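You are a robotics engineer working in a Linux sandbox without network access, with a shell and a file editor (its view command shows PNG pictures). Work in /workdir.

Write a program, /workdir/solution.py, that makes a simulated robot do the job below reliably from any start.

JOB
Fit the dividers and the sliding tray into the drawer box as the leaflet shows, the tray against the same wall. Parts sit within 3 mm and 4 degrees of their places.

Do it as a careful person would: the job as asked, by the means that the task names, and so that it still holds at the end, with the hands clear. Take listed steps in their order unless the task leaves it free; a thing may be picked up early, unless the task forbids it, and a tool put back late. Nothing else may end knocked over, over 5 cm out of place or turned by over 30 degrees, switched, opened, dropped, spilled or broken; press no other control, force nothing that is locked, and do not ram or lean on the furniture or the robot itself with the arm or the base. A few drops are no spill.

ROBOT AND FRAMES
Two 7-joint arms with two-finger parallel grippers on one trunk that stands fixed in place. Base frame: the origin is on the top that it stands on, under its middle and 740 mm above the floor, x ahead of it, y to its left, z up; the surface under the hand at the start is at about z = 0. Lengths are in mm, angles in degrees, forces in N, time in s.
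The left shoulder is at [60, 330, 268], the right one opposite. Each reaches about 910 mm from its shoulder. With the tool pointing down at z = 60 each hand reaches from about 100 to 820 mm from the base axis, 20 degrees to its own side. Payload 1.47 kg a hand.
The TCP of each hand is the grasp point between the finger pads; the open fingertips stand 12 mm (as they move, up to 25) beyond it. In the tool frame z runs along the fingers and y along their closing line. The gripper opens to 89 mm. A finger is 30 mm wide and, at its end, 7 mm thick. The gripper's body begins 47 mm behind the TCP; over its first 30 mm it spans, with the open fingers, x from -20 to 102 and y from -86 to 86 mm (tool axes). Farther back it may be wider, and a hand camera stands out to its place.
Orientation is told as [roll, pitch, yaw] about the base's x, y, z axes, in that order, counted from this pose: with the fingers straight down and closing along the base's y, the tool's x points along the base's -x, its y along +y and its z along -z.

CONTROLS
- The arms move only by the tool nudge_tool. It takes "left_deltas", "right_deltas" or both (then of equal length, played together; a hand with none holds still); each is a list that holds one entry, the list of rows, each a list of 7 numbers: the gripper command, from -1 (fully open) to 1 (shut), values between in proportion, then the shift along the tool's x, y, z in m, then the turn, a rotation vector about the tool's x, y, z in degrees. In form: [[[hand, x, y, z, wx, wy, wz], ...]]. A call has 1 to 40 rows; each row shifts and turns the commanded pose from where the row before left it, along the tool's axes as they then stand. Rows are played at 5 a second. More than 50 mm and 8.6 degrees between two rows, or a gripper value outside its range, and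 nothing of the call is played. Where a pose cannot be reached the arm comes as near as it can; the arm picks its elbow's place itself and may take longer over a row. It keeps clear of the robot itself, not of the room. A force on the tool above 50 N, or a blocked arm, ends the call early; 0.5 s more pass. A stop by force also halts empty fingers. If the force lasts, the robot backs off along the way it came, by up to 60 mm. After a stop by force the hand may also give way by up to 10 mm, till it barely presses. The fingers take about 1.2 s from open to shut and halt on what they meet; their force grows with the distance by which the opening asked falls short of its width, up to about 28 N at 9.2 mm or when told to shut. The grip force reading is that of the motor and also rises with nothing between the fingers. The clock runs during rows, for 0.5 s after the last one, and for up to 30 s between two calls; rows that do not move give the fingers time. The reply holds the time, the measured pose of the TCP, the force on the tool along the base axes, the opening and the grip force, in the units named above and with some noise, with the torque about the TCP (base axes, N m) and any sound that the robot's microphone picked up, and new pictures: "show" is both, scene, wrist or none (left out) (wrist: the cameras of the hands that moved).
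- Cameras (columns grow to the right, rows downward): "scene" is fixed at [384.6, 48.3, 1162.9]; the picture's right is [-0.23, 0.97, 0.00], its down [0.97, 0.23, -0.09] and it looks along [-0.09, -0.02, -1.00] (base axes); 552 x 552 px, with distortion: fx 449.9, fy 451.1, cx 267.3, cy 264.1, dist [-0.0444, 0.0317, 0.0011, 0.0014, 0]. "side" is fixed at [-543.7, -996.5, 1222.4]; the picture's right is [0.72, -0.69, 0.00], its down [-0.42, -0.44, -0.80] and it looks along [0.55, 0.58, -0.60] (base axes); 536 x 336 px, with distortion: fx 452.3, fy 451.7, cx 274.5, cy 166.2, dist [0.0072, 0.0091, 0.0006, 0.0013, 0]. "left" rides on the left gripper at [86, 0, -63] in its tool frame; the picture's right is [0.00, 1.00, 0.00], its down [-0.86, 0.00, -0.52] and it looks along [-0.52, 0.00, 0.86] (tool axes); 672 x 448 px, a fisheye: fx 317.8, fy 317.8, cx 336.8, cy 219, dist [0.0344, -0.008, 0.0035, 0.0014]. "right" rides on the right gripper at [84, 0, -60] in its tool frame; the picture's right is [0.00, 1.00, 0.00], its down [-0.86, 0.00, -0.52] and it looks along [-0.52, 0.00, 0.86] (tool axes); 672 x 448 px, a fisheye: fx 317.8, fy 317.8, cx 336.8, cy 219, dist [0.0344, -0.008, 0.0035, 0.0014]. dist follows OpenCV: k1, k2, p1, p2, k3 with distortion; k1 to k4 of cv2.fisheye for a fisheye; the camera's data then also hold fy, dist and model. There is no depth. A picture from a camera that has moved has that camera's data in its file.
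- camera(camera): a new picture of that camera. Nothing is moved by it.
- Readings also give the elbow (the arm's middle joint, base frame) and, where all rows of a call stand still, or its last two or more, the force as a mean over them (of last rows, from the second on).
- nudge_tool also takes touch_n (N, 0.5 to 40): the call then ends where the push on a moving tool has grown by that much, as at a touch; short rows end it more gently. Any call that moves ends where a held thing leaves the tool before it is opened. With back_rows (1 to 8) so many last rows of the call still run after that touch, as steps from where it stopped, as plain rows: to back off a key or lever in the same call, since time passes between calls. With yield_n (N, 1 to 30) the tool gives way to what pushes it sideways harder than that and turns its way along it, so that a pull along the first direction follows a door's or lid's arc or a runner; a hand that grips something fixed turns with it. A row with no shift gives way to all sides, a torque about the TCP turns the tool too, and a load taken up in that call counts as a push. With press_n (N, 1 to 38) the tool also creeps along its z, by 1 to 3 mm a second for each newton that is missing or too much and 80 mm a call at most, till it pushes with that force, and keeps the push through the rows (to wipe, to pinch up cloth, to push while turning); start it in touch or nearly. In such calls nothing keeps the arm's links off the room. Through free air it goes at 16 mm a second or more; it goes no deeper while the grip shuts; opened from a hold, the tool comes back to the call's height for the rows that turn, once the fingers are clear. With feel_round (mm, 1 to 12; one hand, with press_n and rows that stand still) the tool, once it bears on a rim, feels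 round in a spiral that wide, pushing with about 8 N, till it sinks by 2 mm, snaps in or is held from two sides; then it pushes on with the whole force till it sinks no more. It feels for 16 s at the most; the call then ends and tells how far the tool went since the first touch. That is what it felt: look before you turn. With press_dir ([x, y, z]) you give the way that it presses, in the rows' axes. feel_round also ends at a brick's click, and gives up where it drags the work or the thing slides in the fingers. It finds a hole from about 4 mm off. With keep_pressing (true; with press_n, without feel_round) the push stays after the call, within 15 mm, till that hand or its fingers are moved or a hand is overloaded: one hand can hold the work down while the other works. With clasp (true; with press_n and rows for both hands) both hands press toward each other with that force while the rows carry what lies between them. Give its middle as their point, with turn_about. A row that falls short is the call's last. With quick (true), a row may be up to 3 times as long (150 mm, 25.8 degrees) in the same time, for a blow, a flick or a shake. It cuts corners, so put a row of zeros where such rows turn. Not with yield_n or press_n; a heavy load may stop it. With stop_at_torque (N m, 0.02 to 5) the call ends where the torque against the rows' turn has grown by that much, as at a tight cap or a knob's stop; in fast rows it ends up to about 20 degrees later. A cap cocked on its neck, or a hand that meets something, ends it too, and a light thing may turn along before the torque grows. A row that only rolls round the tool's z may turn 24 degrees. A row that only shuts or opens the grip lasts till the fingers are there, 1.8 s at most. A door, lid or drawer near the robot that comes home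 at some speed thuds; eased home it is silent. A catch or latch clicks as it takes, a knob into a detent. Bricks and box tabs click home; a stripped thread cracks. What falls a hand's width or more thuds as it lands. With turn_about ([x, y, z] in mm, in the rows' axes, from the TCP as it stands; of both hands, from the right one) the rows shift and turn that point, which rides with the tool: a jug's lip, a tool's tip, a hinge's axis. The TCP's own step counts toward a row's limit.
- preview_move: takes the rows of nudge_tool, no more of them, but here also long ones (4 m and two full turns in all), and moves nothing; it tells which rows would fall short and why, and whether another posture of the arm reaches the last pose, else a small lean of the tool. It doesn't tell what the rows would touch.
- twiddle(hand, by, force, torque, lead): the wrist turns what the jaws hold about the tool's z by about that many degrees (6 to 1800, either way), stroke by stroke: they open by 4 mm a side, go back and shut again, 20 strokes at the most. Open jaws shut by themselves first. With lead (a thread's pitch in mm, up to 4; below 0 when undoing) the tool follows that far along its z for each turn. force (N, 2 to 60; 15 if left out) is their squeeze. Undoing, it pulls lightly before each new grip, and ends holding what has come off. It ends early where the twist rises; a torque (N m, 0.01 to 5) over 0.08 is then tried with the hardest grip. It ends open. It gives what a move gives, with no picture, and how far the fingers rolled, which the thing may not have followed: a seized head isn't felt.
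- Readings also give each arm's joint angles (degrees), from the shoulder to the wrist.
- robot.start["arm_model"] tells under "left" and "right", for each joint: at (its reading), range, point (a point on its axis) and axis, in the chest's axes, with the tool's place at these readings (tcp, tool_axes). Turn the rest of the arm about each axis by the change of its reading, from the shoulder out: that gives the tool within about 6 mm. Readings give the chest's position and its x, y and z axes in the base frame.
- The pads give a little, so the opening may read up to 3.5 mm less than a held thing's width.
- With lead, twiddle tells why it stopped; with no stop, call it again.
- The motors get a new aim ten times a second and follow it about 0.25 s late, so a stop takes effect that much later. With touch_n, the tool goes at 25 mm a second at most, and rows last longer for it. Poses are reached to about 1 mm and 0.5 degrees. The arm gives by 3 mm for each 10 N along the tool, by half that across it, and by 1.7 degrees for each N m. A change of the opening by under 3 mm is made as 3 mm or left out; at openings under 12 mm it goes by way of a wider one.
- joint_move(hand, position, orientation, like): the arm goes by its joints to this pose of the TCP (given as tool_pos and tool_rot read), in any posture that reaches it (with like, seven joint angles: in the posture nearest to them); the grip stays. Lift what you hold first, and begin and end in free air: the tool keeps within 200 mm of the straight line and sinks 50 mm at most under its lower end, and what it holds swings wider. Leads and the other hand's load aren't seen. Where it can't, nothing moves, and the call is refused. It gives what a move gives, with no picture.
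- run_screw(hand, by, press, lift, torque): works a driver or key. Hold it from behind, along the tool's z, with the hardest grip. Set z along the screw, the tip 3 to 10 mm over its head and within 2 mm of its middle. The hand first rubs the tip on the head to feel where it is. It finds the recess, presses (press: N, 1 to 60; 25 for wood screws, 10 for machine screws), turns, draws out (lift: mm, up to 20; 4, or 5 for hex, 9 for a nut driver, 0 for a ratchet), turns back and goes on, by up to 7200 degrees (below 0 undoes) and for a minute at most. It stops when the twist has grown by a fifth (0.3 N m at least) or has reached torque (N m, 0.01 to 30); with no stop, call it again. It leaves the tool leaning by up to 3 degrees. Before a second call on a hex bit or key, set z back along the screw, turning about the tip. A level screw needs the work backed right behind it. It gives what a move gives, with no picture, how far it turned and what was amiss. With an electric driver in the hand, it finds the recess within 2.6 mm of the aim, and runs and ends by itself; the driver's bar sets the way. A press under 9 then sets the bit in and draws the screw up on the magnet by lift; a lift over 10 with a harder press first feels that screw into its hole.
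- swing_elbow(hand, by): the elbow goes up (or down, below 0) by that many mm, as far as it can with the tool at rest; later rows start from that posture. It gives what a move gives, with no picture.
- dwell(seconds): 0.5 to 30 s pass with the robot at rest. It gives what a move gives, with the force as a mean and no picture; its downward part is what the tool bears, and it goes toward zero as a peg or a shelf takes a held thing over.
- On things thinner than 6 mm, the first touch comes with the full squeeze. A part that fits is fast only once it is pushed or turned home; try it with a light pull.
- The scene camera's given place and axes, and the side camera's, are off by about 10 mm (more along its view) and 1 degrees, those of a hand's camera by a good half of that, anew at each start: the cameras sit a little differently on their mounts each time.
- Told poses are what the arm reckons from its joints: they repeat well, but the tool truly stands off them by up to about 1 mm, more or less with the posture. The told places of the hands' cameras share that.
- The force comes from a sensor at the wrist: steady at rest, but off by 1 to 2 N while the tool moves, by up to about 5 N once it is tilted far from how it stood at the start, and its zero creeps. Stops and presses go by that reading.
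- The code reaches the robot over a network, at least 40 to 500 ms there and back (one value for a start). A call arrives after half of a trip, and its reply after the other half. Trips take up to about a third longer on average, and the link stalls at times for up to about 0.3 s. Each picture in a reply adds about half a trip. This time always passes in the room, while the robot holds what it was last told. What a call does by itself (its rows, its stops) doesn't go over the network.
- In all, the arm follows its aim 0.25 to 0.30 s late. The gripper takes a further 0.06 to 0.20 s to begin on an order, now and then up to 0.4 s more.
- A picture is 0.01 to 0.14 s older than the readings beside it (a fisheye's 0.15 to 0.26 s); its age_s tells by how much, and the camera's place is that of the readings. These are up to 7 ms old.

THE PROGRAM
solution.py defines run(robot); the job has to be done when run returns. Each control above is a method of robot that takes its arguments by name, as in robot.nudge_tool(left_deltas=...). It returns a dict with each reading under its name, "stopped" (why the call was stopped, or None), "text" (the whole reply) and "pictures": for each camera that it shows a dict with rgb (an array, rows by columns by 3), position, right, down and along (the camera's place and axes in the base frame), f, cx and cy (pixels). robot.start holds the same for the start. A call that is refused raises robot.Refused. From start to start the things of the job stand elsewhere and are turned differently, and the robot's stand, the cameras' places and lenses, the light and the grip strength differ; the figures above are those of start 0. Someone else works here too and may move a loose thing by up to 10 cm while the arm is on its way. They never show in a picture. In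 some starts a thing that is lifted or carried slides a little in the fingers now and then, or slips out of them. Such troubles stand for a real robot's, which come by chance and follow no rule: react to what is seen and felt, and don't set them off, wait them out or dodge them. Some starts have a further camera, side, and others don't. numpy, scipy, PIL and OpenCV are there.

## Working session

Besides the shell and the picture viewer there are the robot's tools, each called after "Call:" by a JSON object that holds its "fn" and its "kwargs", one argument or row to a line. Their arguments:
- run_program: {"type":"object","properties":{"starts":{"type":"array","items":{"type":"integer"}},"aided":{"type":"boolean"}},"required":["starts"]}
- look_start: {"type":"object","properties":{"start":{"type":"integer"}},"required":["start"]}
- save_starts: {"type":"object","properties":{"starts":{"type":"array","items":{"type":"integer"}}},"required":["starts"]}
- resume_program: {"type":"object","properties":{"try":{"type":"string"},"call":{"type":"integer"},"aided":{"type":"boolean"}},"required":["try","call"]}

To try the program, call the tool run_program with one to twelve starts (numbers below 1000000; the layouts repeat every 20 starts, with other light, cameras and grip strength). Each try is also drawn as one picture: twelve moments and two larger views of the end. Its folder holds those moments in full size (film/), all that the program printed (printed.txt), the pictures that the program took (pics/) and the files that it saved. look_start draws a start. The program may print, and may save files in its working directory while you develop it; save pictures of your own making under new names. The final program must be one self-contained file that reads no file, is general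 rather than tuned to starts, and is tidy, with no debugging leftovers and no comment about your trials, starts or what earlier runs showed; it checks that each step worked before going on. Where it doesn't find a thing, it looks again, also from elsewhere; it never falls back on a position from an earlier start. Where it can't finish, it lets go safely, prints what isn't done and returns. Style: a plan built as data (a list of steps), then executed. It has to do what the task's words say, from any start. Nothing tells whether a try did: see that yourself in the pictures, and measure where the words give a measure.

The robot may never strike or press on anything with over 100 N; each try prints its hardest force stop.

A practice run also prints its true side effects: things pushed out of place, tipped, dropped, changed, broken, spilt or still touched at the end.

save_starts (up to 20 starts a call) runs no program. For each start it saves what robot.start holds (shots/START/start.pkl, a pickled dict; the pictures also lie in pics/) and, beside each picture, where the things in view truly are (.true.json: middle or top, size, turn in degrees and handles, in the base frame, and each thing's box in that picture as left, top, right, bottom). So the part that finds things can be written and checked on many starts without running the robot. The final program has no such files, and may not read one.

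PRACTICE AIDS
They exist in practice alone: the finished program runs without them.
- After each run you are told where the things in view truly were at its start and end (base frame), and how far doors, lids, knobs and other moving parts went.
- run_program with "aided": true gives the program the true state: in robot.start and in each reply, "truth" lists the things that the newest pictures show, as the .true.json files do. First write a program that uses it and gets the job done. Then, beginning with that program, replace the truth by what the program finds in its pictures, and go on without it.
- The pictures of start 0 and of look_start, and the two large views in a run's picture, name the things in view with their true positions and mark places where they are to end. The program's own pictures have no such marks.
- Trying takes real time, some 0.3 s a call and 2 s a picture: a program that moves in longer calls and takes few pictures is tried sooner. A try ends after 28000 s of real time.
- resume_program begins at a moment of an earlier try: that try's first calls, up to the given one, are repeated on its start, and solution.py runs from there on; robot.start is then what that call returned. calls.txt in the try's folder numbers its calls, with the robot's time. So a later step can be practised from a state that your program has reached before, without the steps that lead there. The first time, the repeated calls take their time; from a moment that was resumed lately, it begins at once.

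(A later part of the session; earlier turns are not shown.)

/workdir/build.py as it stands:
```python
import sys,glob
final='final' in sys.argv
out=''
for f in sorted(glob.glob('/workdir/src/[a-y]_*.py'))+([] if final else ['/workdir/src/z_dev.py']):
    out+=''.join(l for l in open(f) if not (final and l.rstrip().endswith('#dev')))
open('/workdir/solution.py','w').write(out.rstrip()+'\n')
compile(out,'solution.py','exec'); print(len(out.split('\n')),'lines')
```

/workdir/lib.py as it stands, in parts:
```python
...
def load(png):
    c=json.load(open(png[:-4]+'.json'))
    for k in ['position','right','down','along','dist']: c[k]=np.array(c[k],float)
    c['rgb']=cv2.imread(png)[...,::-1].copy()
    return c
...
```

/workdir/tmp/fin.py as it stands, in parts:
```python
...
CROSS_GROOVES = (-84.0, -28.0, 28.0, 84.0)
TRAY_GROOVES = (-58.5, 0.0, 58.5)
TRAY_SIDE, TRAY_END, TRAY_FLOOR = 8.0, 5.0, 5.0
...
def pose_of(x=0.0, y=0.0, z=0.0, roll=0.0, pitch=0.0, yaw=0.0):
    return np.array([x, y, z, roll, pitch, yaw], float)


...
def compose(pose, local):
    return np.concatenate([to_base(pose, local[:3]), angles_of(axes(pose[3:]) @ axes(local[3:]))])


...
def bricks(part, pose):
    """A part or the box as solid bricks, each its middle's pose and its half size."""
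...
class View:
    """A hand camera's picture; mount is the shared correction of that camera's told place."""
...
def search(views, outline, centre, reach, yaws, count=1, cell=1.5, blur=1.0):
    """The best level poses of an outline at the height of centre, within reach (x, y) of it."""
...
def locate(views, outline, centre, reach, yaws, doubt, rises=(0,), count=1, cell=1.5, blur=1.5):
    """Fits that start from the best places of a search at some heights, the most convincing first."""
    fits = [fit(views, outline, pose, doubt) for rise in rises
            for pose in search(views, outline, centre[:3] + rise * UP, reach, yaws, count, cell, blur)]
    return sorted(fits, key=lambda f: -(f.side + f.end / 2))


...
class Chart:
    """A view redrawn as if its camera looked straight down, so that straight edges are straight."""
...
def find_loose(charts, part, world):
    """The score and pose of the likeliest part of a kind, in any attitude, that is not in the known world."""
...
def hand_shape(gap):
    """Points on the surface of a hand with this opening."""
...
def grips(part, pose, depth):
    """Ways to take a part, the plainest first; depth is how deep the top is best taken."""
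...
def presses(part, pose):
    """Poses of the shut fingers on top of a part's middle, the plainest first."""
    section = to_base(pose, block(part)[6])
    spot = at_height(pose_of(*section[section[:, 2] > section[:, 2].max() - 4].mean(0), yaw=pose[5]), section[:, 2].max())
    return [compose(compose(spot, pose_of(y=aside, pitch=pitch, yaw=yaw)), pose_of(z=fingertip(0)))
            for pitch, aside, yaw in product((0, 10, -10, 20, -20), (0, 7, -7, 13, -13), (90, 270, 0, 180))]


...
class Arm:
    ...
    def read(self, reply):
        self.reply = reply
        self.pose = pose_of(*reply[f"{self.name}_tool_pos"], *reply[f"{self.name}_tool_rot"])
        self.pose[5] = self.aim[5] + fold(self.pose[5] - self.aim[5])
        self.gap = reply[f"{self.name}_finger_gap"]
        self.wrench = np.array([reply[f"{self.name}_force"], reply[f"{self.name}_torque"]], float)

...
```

```bash
cd /workdir && cp solution.py tmp/fin.py && cat src_029/[a-g]_*.py | grep -v '#dev$' | sed 's/(-58.5, 0.0, 58.5)/(-58.0, 0.0, 58.0)/' > tmp/old.py && cat > g6.py <<'EOF'
import sys,glob,re,numpy as np
sys.path.insert(0,'tmp')
import fin,old,lib
d='runs/029_start189'
L=open(d+'/log.txt').read().split('\n')
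pics=sorted(glob.glob(d+'/pics/*.png'))
piclines=[i for i,l in enumerate(L) if ' PIC' in l]
wr=[p for p in pics if not re.search(r'/000_',p)]
print(len(wr),len(piclines))
k=next(i for i,l in enumerate(L) if l.startswith('LOOSE'))
idx=[j for j,i in enumerate(piclines) if i<k][-5:]
cal=[l for l in L if l.startswith('calibrated')][1]
mount=np.array(re.findall(r'\[(.*?)\]',cal)[1].split(),float); box=np.array(re.findall(r'\[(.*?)\]',cal)[0].split(),float)
print(L[k])
for M in (fin,old):
    views=[M.View(lib.load(wr[j]),mount.copy(),np.array(re.findall(r'\[(.*?)\]',L[piclines[j]])[0].split(),float),88.8) for j in idx]
    world=[b for part,pl in M.FIXTURES for b in M.bricks(part,M.compose(box,M.pose_of(*pl)))]
    centre=np.array(re.findall(r'\[(.*?)\]',L[k])[0].split(),float)
    charts=[M.Chart(v,centre[:3],world) for v in views]
    s,p=M.find_loose(charts,M.TRAY,world); print(round(float(s),4),p.round(3))
    print(M.locate(views[1:2],M.BOX_RIM,box,(32,32),np.arange(-3,4),(10,10,8,1,1,2),cell=2.0)[0].pose.round(3))
    print(np.sum([g.hand for g in M.grips(M.TRAY,p,24)],0).round(2), np.sum(M.presses(M.TRAY,p),0).round(2), M.hand_shape(20).sum())
EOF
python3 g6.py
```

```text
125 125
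LOOSE 0.80 [ 372.56 -265.38   62.75  -19.05   -0.41   -1.6 ] lean 19.06 err [-1.48 -0.26 -1.26] -92.00 19
0.7848 [ 3.73112e+02 -2.65605e+02  6.32470e+01 -1.90470e+01 -1.81000e-01
 -1.61200e+00]
[ 3.80891e+02  2.47010e+01  1.03002e+02  7.30000e-02  1.08000e-01
 -1.67000e-01]
[ 1674522.59 -1189230.84   309843.36       -0.          0.     103009.4 ] [ 37167.52 -31473.73  10446.16      0.        0.     4338.77] 23557.11095505126
0.7848 [ 3.73112e+02 -2.65605e+02  6.32470e+01 -1.90470e+01 -1.81000e-01
 -1.61200e+00]
[ 3.80891e+02  2.47010e+01  1.03002e+02  7.30000e-02  1.08000e-01
 -1.67000e-01]
[ 1674522.59 -1189230.84   309843.36       -0.          0.     103009.4 ] [ 37167.52 -31473.73  10446.16      0.        0.     4338.77] 23557.11095505126
```

```bash
cd /workdir && python3 build.py final && cp -r src src_030 && md5sum solution.py
```

```text
1352 lines
5077796c60e183bb79ed7e5d7de71b1d  solution.py
```

Call:
{"fn": "run_program", "kwargs": {
  "starts": [224,225,226,227,228,229,230,231,232,233,234,235]
}}

```text
start 224: the program ran to its end; ended at 615 s after 309 calls; force stops 0; side effects: none; picture: runs/030_start224/film.png
truly, at the start (base frame, mm): long divider middle [371.0, 293.0, 35.0], turned 0.0 degrees; long divider middle [371.0, 401.0, 35.0], turned 0.0 degrees; cross divider middle [371.0, 221.0, 35.0], turned 0.0 degrees; cross divider middle [371.0, 257.0, 35.0], turned 0.0 degrees; cross divider middle [371.0, 329.0, 35.0], turned 0.0 degrees; cross divider middle [371.0, 365.0, 35.0], turned 0.0 degrees; sliding tray middle [371.0, -221.0, 30.0], turned -90.0 degrees; tray divider middle [301.0, -314.0, 27.0], turned 0.0 degrees; tray divider middle [441.0, -314.0, 27.0], turned 0.0 degrees; tray divider middle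 [371.0, -354.0, 27.0], turned 0.0 degrees; drawer box middle [371.0, 24.0, 62.0], turned -90.0 degrees; drawer kit board middle [371.0, 24.0, 13.0], turned -90.0 degrees; carton leaflet middle [676.0, 195.0, 133.0], turned 90.0 degrees; drawer leaflet middle [645.0, -311.0, 133.0], turned -91.0 degrees
truly, at the end (base frame, mm): long divider middle [341.0, 25.0, 43.0], turned -90.0 degrees; long divider middle [421.0, 25.0, 43.0], turned -90.0 degrees; cross divider middle [381.0, 109.0, 43.0], turned 0.0 degrees; cross divider middle [381.0, -59.0, 43.0], turned 0.0 degrees; cross divider middle [381.0, -3.0, 43.0], turned 0.0 degrees; cross divider middle [381.0, 53.0, 43.0], turned 0.0 degrees; sliding tray middle [381.0, 113.0, 83.0], turned -90.0 degrees; tray divider middle [323.0, 113.0, 85.0], turned 90.0 degrees; tray divider middle [381.0, 113.0, 85.0], turned 90.0 degrees; tray divider middle [439.0, 113.0, 85.0], turned 90.0 degrees; drawer leaflet middle [645.0, -311.0, 133.0], turned -91.0 degrees
Done: each part was felt or seen to be in its place.

start 225: the program ran to its end; ended at 558 s after 309 calls; force stops 0; side effects: none; picture: runs/030_start225/film.png
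truly, at the start (base frame, mm): long divider middle [371.0, 343.0, 35.0], turned 0.0 degrees; long divider middle [371.0, 451.0, 35.0], turned 0.0 degrees; cross divider middle [371.0, 271.0, 35.0], turned 0.0 degrees; cross divider middle [371.0, 307.0, 35.0], turned 0.0 degrees; cross divider middle [371.0, 379.0, 35.0], turned 0.0 degrees; cross divider middle [371.0, 415.0, 35.0], turned 0.0 degrees; sliding tray middle [371.0, -171.0, 30.0], turned -90.0 degrees; tray divider middle [301.0, -264.0, 27.0], turned 0.0 degrees; tray divider middle [441.0, -264.0, 27.0], turned 0.0 degrees; tray divider middle [371.0, -304.0, 27.0], turned 0.0 degrees; drawer box middle [371.0, 74.0, 62.0], turned -90.0 degrees; drawer kit board middle [371.0, 74.0, 13.0], turned -90.0 degrees; drawer leaflet middle [644.0, -263.0, 133.0], turned -89.0 degrees
truly, at the end (base frame, mm): long divider middle [341.0, 74.0, 43.0], turned -90.0 degrees; long divider middle [421.0, 74.0, 43.0], turned -90.0 degrees; cross divider middle [381.0, 158.0, 43.0], turned 0.0 degrees; cross divider middle [381.0, -9.0, 43.0], turned 0.0 degrees; cross divider middle [381.0, 47.0, 43.0], turned 0.0 degrees; cross divider middle [381.0, 102.0, 43.0], turned 0.0 degrees; sliding tray middle [381.0, 162.0, 83.0], turned -90.0 degrees; tray divider middle [323.0, 163.0, 85.0], turned 90.0 degrees; tray divider middle [381.0, 163.0, 85.0], turned 90.0 degrees; tray divider middle [439.0, 163.0, 85.0], turned 90.0 degrees; drawer leaflet middle [644.0, -263.0, 133.0], turned -89.0 degrees
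Done: each part was felt or seen to be in its place.

start 226: the program ran to its end; ended at 566 s after 315 calls; force stops 0; side effects: none; picture: runs/030_start226/film.png
truly, at the start (base frame, mm): long divider middle [371.0, 293.0, 35.0], turned 0.0 degrees; long divider middle [371.0, 401.0, 35.0], turned 0.0 degrees; cross divider middle [371.0, 221.0, 35.0], turned 0.0 degrees; cross divider middle [371.0, 257.0, 35.0], turned 0.0 degrees; cross divider middle [371.0, 329.0, 35.0], turned 0.0 degrees; cross divider middle [371.0, 365.0, 35.0], turned 0.0 degrees; sliding tray middle [371.0, -221.0, 30.0], turned -90.0 degrees; tray divider middle [301.0, -314.0, 27.0], turned 0.0 degrees; tray divider middle [441.0, -314.0, 27.0], turned 0.0 degrees; tray divider middle [371.0, -354.0, 27.0], turned 0.0 degrees; drawer box middle [371.0, 24.0, 62.0], turned -90.0 degrees; drawer kit board middle [371.0, 24.0, 13.0], turned -90.0 degrees; carton leaflet middle [676.0, 195.0, 133.0], turned 90.0 degrees; drawer leaflet middle [652.0, -313.0, 133.0], turned -89.0 degrees
truly, at the end (base frame, mm): long divider middle [341.0, 24.0, 43.0], turned -90.0 degrees; long divider middle [421.0, 24.0, 43.0], turned -90.0 degrees; cross divider middle [381.0, 108.0, 43.0], turned 0.0 degrees; cross divider middle [381.0, -60.0, 43.0], turned 0.0 degrees; cross divider middle [381.0, -4.0, 43.0], turned 0.0 degrees; cross divider middle [381.0, 52.0, 43.0], turned 0.0 degrees; sliding tray middle [381.0, 112.0, 83.0], turned -90.0 degrees; tray divider middle [381.0, 112.0, 85.0], turned 90.0 degrees; tray divider middle [323.0, 112.0, 85.0], turned 90.0 degrees; tray divider middle [439.0, 112.0, 85.0], turned 90.0 degrees; drawer leaflet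 middle [652.0, -313.0, 133.0], turned -89.0 degrees
Done: each part was felt or seen to be in its place.

start 227: the program ran to its end; ended at 691 s after 325 calls; force stops 0; side effects: none; picture: runs/030_start227/film.png
truly, at the start (base frame, mm): long divider middle [371.0, 343.0, 35.0], turned 0.0 degrees; long divider middle [371.0, 451.0, 35.0], turned 0.0 degrees; cross divider middle [371.0, 271.0, 35.0], turned 0.0 degrees; cross divider middle [371.0, 307.0, 35.0], turned 0.0 degrees; cross divider middle [371.0, 379.0, 35.0], turned 0.0 degrees; cross divider middle [371.0, 415.0, 35.0], turned 0.0 degrees; sliding tray middle [371.0, -171.0, 30.0], turned -90.0 degrees; tray divider middle [301.0, -264.0, 27.0], turned 0.0 degrees; tray divider middle [441.0, -264.0, 27.0], turned 0.0 degrees; tray divider middle [371.0, -304.0, 27.0], turned 0.0 degrees; drawer box middle [371.0, 74.0, 62.0], turned -90.0 degrees; carton leaflet middle [676.0, 245.0, 133.0], turned 90.0 degrees; drawer kit board middle [371.0, 74.0, 13.0], turned -90.0 degrees; drawer leaflet middle [648.0, -271.0, 133.0], turned -90.0 degrees
truly, at the end (base frame, mm): long divider middle [341.0, 74.0, 43.0], turned -90.0 degrees; long divider middle [421.0, 74.0, 43.0], turned -90.0 degrees; cross divider middle [381.0, 158.0, 43.0], turned 0.0 degrees; cross divider middle [381.0, -10.0, 43.0], turned 0.0 degrees; cross divider middle [381.0, 46.0, 43.0], turned 0.0 degrees; cross divider middle [381.0, 102.0, 43.0], turned 0.0 degrees; sliding tray middle [382.0, 162.0, 83.0], turned -90.0 degrees; tray divider middle [382.0, 163.0, 85.0], turned 90.0 degrees; tray divider middle [324.0, 163.0, 85.0], turned 90.0 degrees; tray divider middle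 [440.0, 163.0, 85.0], turned 90.0 degrees; drawer leaflet middle [648.0, -271.0, 133.0], turned -90.0 degrees
Done: each part was felt or seen to be in its place.

start 228: the program ran to its end; ended at 543 s after 313 calls; force stops 0; side effects: none; picture: runs/030_start228/film.png
truly, at the start (base frame, mm): long divider middle [371.0, 293.0, 35.0], turned 0.0 degrees; long divider middle [371.0, 401.0, 35.0], turned 0.0 degrees; cross divider middle [371.0, 221.0, 35.0], turned 0.0 degrees; cross divider middle [371.0, 257.0, 35.0], turned 0.0 degrees; cross divider middle [371.0, 329.0, 35.0], turned 0.0 degrees; cross divider middle [371.0, 365.0, 35.0], turned 0.0 degrees; sliding tray middle [371.0, -221.0, 30.0], turned -90.0 degrees; tray divider middle [301.0, -314.0, 27.0], turned 0.0 degrees; tray divider middle [441.0, -314.0, 27.0], turned 0.0 degrees; tray divider middle [371.0, -354.0, 27.0], turned 0.0 degrees; drawer box middle [371.0, 24.0, 62.0], turned -90.0 degrees; carton leaflet middle [676.0, 195.0, 133.0], turned 90.0 degrees; drawer kit board middle [371.0, 24.0, 13.0], turned -90.0 degrees; drawer leaflet middle [640.0, -324.0, 133.0], turned -89.0 degrees
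truly, at the end (base frame, mm): long divider middle [341.0, 24.0, 43.0], turned -90.0 degrees; long divider middle [421.0, 24.0, 43.0], turned -90.0 degrees; cross divider middle [381.0, 108.0, 43.0], turned 0.0 degrees; cross divider middle [381.0, -60.0, 43.0], turned 0.0 degrees; cross divider middle [381.0, -4.0, 43.0], turned 0.0 degrees; cross divider middle [381.0, 52.0, 43.0], turned 0.0 degrees; sliding tray middle [381.0, 112.0, 83.0], turned -90.0 degrees; tray divider middle [323.0, 113.0, 85.0], turned 90.0 degrees; tray divider middle [381.0, 112.0, 85.0], turned 90.0 degrees; tray divider middle [440.0, 113.0, 85.0], turned 90.0 degrees; drawer leaflet middle [640.0, -324.0, 133.0], turned -89.0 degrees
Done: each part was felt or seen to be in its place.

start 229: the program ran to its end; ended at 666 s after 333 calls; force stops 0; side effects: none; picture: runs/030_start229/film.png
truly, at the start (base frame, mm): long divider middle [371.0, 293.0, 35.0], turned 0.0 degrees; long divider middle [371.0, 401.0, 35.0], turned 0.0 degrees; cross divider middle [371.0, 221.0, 35.0], turned 0.0 degrees; cross divider middle [371.0, 257.0, 35.0], turned 0.0 degrees; cross divider middle [371.0, 329.0, 35.0], turned 0.0 degrees; cross divider middle [371.0, 365.0, 35.0], turned 0.0 degrees; sliding tray middle [371.0, -221.0, 30.0], turned -90.0 degrees; tray divider middle [301.0, -314.0, 27.0], turned 0.0 degrees; tray divider middle [441.0, -314.0, 27.0], turned 0.0 degrees; tray divider middle [371.0, -354.0, 27.0], turned 0.0 degrees; drawer box middle [371.0, 24.0, 62.0], turned -90.0 degrees; drawer kit board middle [371.0, 24.0, 13.0], turned -90.0 degrees; carton leaflet middle [676.0, 195.0, 133.0], turned 90.0 degrees; drawer leaflet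 middle [652.0, -305.0, 133.0], turned -91.0 degrees
truly, at the end (base frame, mm): long divider middle [341.0, 24.0, 43.0], turned -90.0 degrees; long divider middle [421.0, 24.0, 43.0], turned -90.0 degrees; cross divider middle [381.0, 108.0, 43.0], turned 0.0 degrees; cross divider middle [381.0, -60.0, 43.0], turned 0.0 degrees; cross divider middle [381.0, -4.0, 43.0], turned 0.0 degrees; cross divider middle [381.0, 52.0, 43.0], turned 0.0 degrees; sliding tray middle [382.0, 112.0, 83.0], turned -90.0 degrees; tray divider middle [382.0, 113.0, 85.0], turned 90.0 degrees; tray divider middle [324.0, 113.0, 85.0], turned 90.0 degrees; tray divider middle [440.0, 113.0, 85.0], turned 90.0 degrees; drawer leaflet middle [652.0, -305.0, 133.0], turned -91.0 degrees
Done: each part was felt or seen to be in its place.

start 230: the program ran to its end; ended at 594 s after 309 calls; force stops 0; side effects: none; picture: runs/030_start230/film.png
truly, at the start (base frame, mm): long divider middle [371.0, 243.0, 35.0], turned 0.0 degrees; long divider middle [371.0, 351.0, 35.0], turned 0.0 degrees; cross divider middle [371.0, 171.0, 35.0], turned 0.0 degrees; cross divider middle [371.0, 207.0, 35.0], turned 0.0 degrees; cross divider middle [371.0, 279.0, 35.0], turned 0.0 degrees; cross divider middle [371.0, 315.0, 35.0], turned 0.0 degrees; sliding tray middle [371.0, -271.0, 30.0], turned -90.0 degrees; tray divider middle [301.0, -364.0, 27.0], turned 0.0 degrees; tray divider middle [441.0, -364.0, 27.0], turned 0.0 degrees; tray divider middle [371.0, -404.0, 27.0], turned 0.0 degrees; drawer box middle [371.0, -26.0, 62.0], turned -90.0 degrees; drawer kit board middle [371.0, -26.0, 13.0], turned -90.0 degrees; drawer leaflet middle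 [659.0, -362.0, 133.0], turned -89.0 degrees; carton leaflet middle [676.0, 145.0, 133.0], turned 90.0 degrees
truly, at the end (base frame, mm): long divider middle [341.0, -26.0, 43.0], turned -90.0 degrees; long divider middle [421.0, -26.0, 43.0], turned -90.0 degrees; cross divider middle [381.0, 58.0, 43.0], turned 0.0 degrees; cross divider middle [381.0, -110.0, 43.0], turned 0.0 degrees; cross divider middle [381.0, -54.0, 43.0], turned 0.0 degrees; cross divider middle [381.0, 3.0, 43.0], turned 0.0 degrees; sliding tray middle [380.0, 62.0, 83.0], turned -90.0 degrees; tray divider middle [322.0, 63.0, 85.0], turned 90.0 degrees; tray divider middle [380.0, 63.0, 85.0], turned 90.0 degrees; tray divider middle [438.0, 63.0, 85.0], turned 90.0 degrees; drawer leaflet middle [659.0, -362.0, 133.0], turned -89.0 degrees
Done: each part was felt or seen to be in its place.

start 231: the program ran to its end; ended at 589 s after 326 calls; force stops 0; side effects: none; picture: runs/030_start231/film.png
truly, at the start (base frame, mm): long divider middle [371.0, 293.0, 35.0], turned 0.0 degrees; long divider middle [371.0, 401.0, 35.0], turned 0.0 degrees; cross divider middle [371.0, 221.0, 35.0], turned 0.0 degrees; cross divider middle [371.0, 257.0, 35.0], turned 0.0 degrees; cross divider middle [371.0, 329.0, 35.0], turned 0.0 degrees; cross divider middle [371.0, 365.0, 35.0], turned 0.0 degrees; sliding tray middle [371.0, -221.0, 30.0], turned -90.0 degrees; tray divider middle [301.0, -314.0, 27.0], turned 0.0 degrees; tray divider middle [441.0, -314.0, 27.0], turned 0.0 degrees; tray divider middle [371.0, -354.0, 27.0], turned 0.0 degrees; drawer box middle [371.0, 24.0, 62.0], turned -90.0 degrees; drawer kit board middle [371.0, 24.0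, 13.0], turned -90.0 degrees; drawer leaflet middle [652.0, -325.0, 133.0], turned -92.0 degrees; carton leaflet middle [676.0, 195.0, 133.0], turned 90.0 degrees
truly, at the end (base frame, mm): long divider middle [341.0, 24.0, 43.0], turned -90.0 degrees; long divider middle [421.0, 25.0, 43.0], turned -90.0 degrees; cross divider middle [381.0, 109.0, 43.0], turned 0.0 degrees; cross divider middle [381.0, -60.0, 43.0], turned 0.0 degrees; cross divider middle [381.0, -4.0, 43.0], turned 0.0 degrees; cross divider middle [381.0, 52.0, 43.0], turned 0.0 degrees; sliding tray middle [382.0, 112.0, 83.0], turned -90.0 degrees; tray divider middle [324.0, 113.0, 85.0], turned 90.0 degrees; tray divider middle [382.0, 113.0, 85.0], turned 90.0 degrees; tray divider middle [440.0, 113.0, 85.0], turned 90.0 degrees; drawer leaflet middle [652.0, -325.0, 133.0], turned -92.0 degrees
Done: each part was felt or seen to be in its place.

start 232: the program ran to its end; ended at 586 s after 323 calls; force stops 0; side effects: none; picture: runs/030_start232/film.png
truly, at the start (base frame, mm): long divider middle [371.0, 243.0, 35.0], turned 0.0 degrees; long divider middle [371.0, 351.0, 35.0], turned 0.0 degrees; cross divider middle [371.0, 171.0, 35.0], turned 0.0 degrees; cross divider middle [371.0, 207.0, 35.0], turned 0.0 degrees; cross divider middle [371.0, 279.0, 35.0], turned 0.0 degrees; cross divider middle [371.0, 315.0, 35.0], turned 0.0 degrees; sliding tray middle [371.0, -271.0, 30.0], turned -90.0 degrees; tray divider middle [301.0, -364.0, 27.0], turned 0.0 degrees; tray divider middle [441.0, -364.0, 27.0], turned 0.0 degrees; tray divider middle [371.0, -404.0, 27.0], turned 0.0 degrees; drawer box middle [371.0, -26.0, 62.0], turned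 -90.0 degrees; drawer leaflet middle [643.0, -344.0, 133.0], turned -90.0 degrees; drawer kit board middle [371.0, -26.0, 13.0], turned -90.0 degrees; carton leaflet middle [676.0, 145.0, 133.0], turned 90.0 degrees
truly, at the end (base frame, mm): long divider middle [341.0, -25.0, 43.0], turned -90.0 degrees; long divider middle [421.0, -25.0, 43.0], turned -90.0 degrees; cross divider middle [381.0, 59.0, 43.0], turned 0.0 degrees; cross divider middle [381.0, -109.0, 43.0], turned 0.0 degrees; cross divider middle [381.0, -53.0, 43.0], turned 0.0 degrees; cross divider middle [381.0, 3.0, 43.0], turned 0.0 degrees; sliding tray middle [382.0, 63.0, 83.0], turned -90.0 degrees; tray divider middle [382.0, 63.0, 85.0], turned 90.0 degrees; tray divider middle [324.0, 63.0, 85.0], turned 90.0 degrees; tray divider middle [440.0, 63.0, 85.0], turned 90.0 degrees; drawer leaflet middle [643.0, -344.0, 133.0], turned -90.0 degrees
Done: each part was felt or seen to be in its place.

start 233: the program ran to its end; ended at 546 s after 321 calls; force stops 0; side effects: none; picture: runs/030_start233/film.png
truly, at the start (base frame, mm): long divider middle [371.0, 293.0, 35.0], turned 0.0 degrees; long divider middle [371.0, 401.0, 35.0], turned 0.0 degrees; cross divider middle [371.0, 221.0, 35.0], turned 0.0 degrees; cross divider middle [371.0, 257.0, 35.0], turned 0.0 degrees; cross divider middle [371.0, 329.0, 35.0], turned 0.0 degrees; cross divider middle [371.0, 365.0, 35.0], turned 0.0 degrees; sliding tray middle [371.0, -221.0, 30.0], turned -90.0 degrees; tray divider middle [301.0, -314.0, 27.0], turned 0.0 degrees; tray divider middle [441.0, -314.0, 27.0], turned 0.0 degrees; tray divider middle [371.0, -354.0, 27.0], turned 0.0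 degrees; drawer box middle [371.0, 24.0, 62.0], turned -90.0 degrees; drawer kit board middle [371.0, 24.0, 13.0], turned -90.0 degrees; drawer leaflet middle [648.0, -315.0, 133.0], turned -91.0 degrees
truly, at the end (base frame, mm): long divider middle [341.0, 24.0, 43.0], turned -90.0 degrees; long divider middle [421.0, 24.0, 43.0], turned -90.0 degrees; cross divider middle [381.0, 108.0, 43.0], turned 0.0 degrees; cross divider middle [381.0, -60.0, 43.0], turned 0.0 degrees; cross divider middle [381.0, -4.0, 43.0], turned 0.0 degrees; cross divider middle [381.0, 52.0, 43.0], turned 0.0 degrees; sliding tray middle [381.0, 112.0, 83.0], turned -90.0 degrees; tray divider middle [381.0, 112.0, 85.0], turned 90.0 degrees; tray divider middle [323.0, 112.0, 85.0], turned 90.0 degrees; tray divider middle [440.0, 112.0, 85.0], turned 90.0 degrees; drawer leaflet middle [648.0, -315.0, 133.0], turned -91.0 degrees
Done: each part was felt or seen to be in its place.

start 234: the program ran to its end; ended at 679 s after 318 calls; force stops 0; side effects: none; picture: runs/030_start234/film.png
truly, at the start (base frame, mm): long divider middle [371.0, 293.0, 35.0], turned 0.0 degrees; long divider middle [371.0, 401.0, 35.0], turned 0.0 degrees; cross divider middle [371.0, 221.0, 35.0], turned 0.0 degrees; cross divider middle [371.0, 257.0, 35.0], turned 0.0 degrees; cross divider middle [371.0, 329.0, 35.0], turned 0.0 degrees; cross divider middle [371.0, 365.0, 35.0], turned 0.0 degrees; sliding tray middle [371.0, -221.0, 30.0], turned -90.0 degrees; tray divider middle [301.0, -314.0, 27.0], turned 0.0 degrees; tray divider middle [441.0, -314.0, 27.0], turned 0.0 degrees; tray divider middle [371.0, -354.0, 27.0], turned 0.0 degrees;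 drawer box middle [371.0, 24.0, 62.0], turned -90.0 degrees; drawer kit board middle [371.0, 24.0, 13.0], turned -90.0 degrees; drawer leaflet middle [644.0, -305.0, 133.0], turned -89.0 degrees; carton leaflet middle [676.0, 195.0, 133.0], turned 90.0 degrees
truly, at the end (base frame, mm): long divider middle [341.0, 24.0, 43.0], turned -90.0 degrees; long divider middle [421.0, 24.0, 43.0], turned -90.0 degrees; cross divider middle [381.0, 108.0, 43.0], turned 0.0 degrees; cross divider middle [381.0, -60.0, 43.0], turned 0.0 degrees; cross divider middle [381.0, -4.0, 43.0], turned 0.0 degrees; cross divider middle [381.0, 52.0, 43.0], turned 0.0 degrees; sliding tray middle [380.0, 112.0, 83.0], turned -90.0 degrees; tray divider middle [321.0, 113.0, 85.0], turned 90.0 degrees; tray divider middle [380.0, 113.0, 85.0], turned 90.0 degrees; tray divider middle [438.0, 113.0, 85.0], turned 90.0 degrees; drawer leaflet middle [644.0, -305.0, 133.0], turned -89.0 degrees
Done: each part was felt or seen to be in its place.

start 235: the program ran to its end; ended at 601 s after 330 calls; force stops 0; side effects: none; picture: runs/030_start235/film.png
truly, at the start (base frame, mm): long divider middle [371.0, 393.0, 35.0], turned 0.0 degrees; long divider middle [371.0, 501.0, 35.0], turned 0.0 degrees; cross divider middle [371.0, 321.0, 35.0], turned 0.0 degrees; cross divider middle [371.0, 357.0, 35.0], turned 0.0 degrees; cross divider middle [371.0, 429.0, 35.0], turned 0.0 degrees; cross divider middle [371.0, 465.0, 35.0], turned 0.0 degrees; sliding tray middle [371.0, -121.0, 30.0], turned -90.0 degrees; tray divider middle [301.0, -214.0, 27.0], turned 0.0 degrees; tray divider middle [441.0, -214.0, 27.0], turned 0.0 degrees; tray divider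 middle [371.0, -254.0, 27.0], turned 0.0 degrees; drawer box middle [371.0, 124.0, 62.0], turned -90.0 degrees; drawer kit board middle [371.0, 124.0, 13.0], turned -90.0 degrees; drawer leaflet middle [652.0, -172.0, 133.0], turned -93.0 degrees; carton leaflet middle [676.0, 295.0, 133.0], turned 90.0 degrees
truly, at the end (base frame, mm): long divider middle [341.0, 124.0, 43.0], turned -90.0 degrees; long divider middle [421.0, 124.0, 43.0], turned -90.0 degrees; cross divider middle [381.0, 208.0, 43.0], turned 0.0 degrees; cross divider middle [381.0, 40.0, 43.0], turned 0.0 degrees; cross divider middle [381.0, 96.0, 43.0], turned 0.0 degrees; cross divider middle [381.0, 152.0, 43.0], turned 0.0 degrees; sliding tray middle [381.0, 212.0, 83.0], turned -90.0 degrees; tray divider middle [381.0, 213.0, 85.0], turned 90.0 degrees; tray divider middle [323.0, 213.0, 85.0], turned 90.0 degrees; tray divider middle [439.0, 213.0, 85.0], turned 90.0 degrees; drawer box middle [371.0, 124.0, 62.0], turned -90.0 degrees; drawer kit board middle [371.0, 124.0, 13.0], turned -90.0 degrees; carton leaflet middle [676.0, 295.0, 133.0], turned 90.0 degrees
Trouble: the sliding tray is no longer where it was
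Done: each part was felt or seen to be in its place.
```

View /workdir/runs/030_start235/film.png

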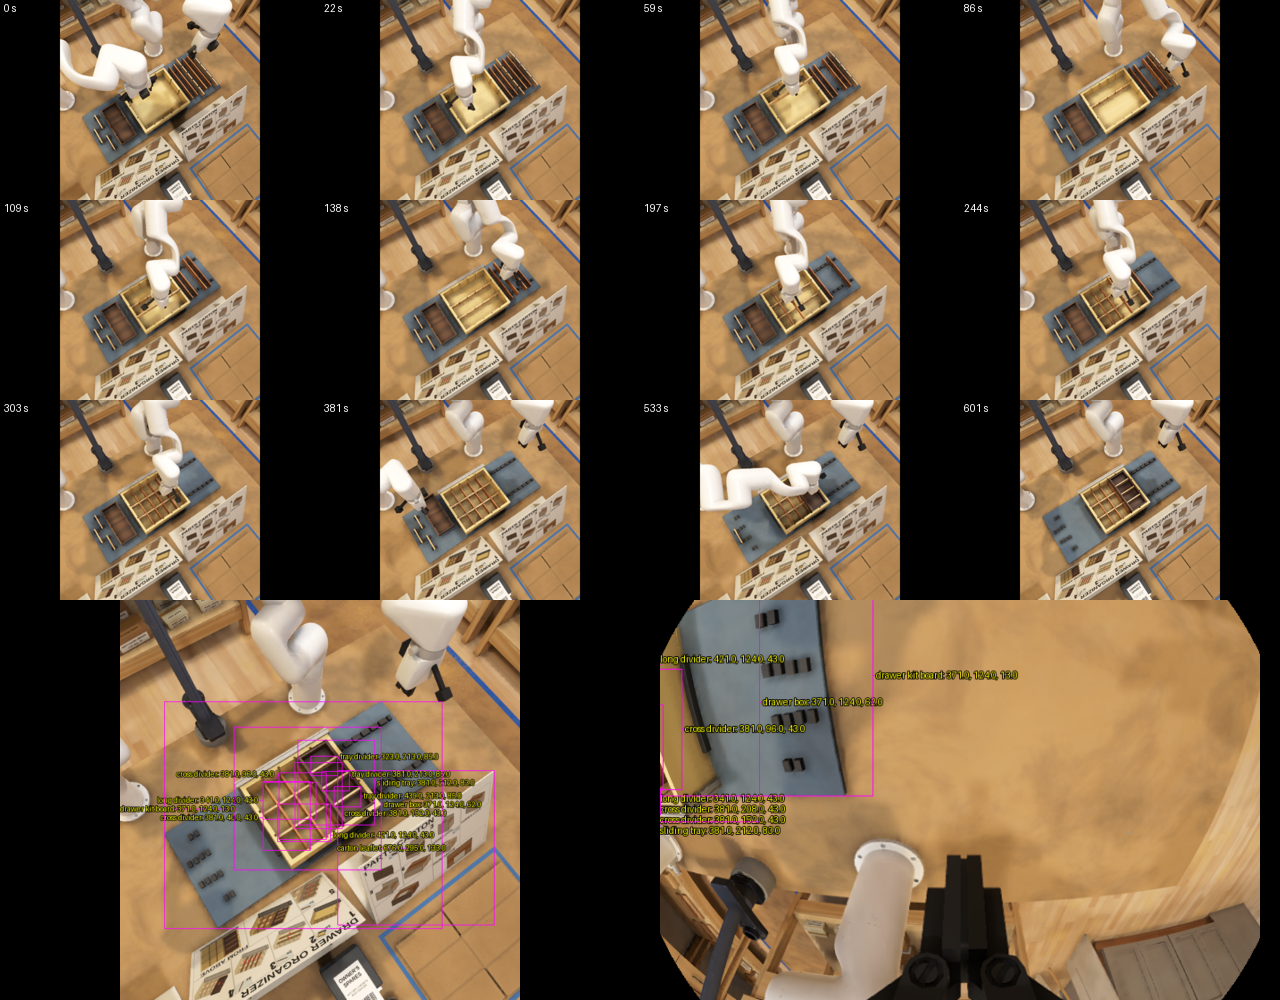

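```bash
cd /workdir && md5sum solution.py && cat runs/030_start235/printed.txt && head -c 1200 runs/030_start235/calls.txt
```

```text
5077796c60e183bb79ed7e5d7de71b1d  solution.py
Trouble: the sliding tray is no longer where it was
Done: each part was felt or seen to be in its place.
1 5.4 s nudge_tool
2 11.0 s nudge_tool
3 14.0 s nudge_tool
4 16.2 s nudge_tool
5 18.2 s nudge_tool
6 21.9 s nudge_tool
7 23.3 s nudge_tool
8 24.5 s nudge_tool
9 30.5 s nudge_tool
10 31.9 s nudge_tool
11 35.3 s nudge_tool
12 37.1 s nudge_tool
13 39.5 s nudge_tool
14 41.1 s nudge_tool
15 42.4 s nudge_tool
16 44.4 s nudge_tool
17 46.1 s nudge_tool
18 47.6 s nudge_tool
19 49.0 s nudge_tool
20 52.3 s nudge_tool
21 53.6 s nudge_tool
22 55.2 s nudge_tool
23 56.5 s nudge_tool
24 57.9 s nudge_tool
25 59.3 s nudge_tool
26 60.7 s nudge_tool
27 62.1 s nudge_tool
28 63.5 s nudge_tool
29 64.2 s nudge_tool
30 68.9 s nudge_tool
31 70.3 s nudge_tool
32 71.0 s nudge_tool
33 72.6 s nudge_tool
34 73.4 s nudge_tool
35 75.1 s nudge_tool
36 75.9 s nudge_tool
37 77.5 s nudge_tool
38 80.9 s nudge_tool
39 82.5 s nudge_tool
40 84.7 s nudge_tool
41 86.3 s nudge_tool
42 87.5 s nudge_tool
43 89.5 s nudge_tool
44 91.1 s nudge_tool
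45 92.5 s nudge_tool
46 93.9 s nudge_tool
47 97.9 s nudge_tool
48 99.1 s nudge_tool
49 100.7 s nudge_tool
50 102.1 s nudge_tool
51 103.5 s nudge_tool
52 104.9 s nudge_tool
53 106.2 s nudge_tool
54 107.6 s nudge_tool
55 109.0 s nudge_tool
56 109.8 s nudge_tool
57 114.5 s nudge_tool
58 1
```

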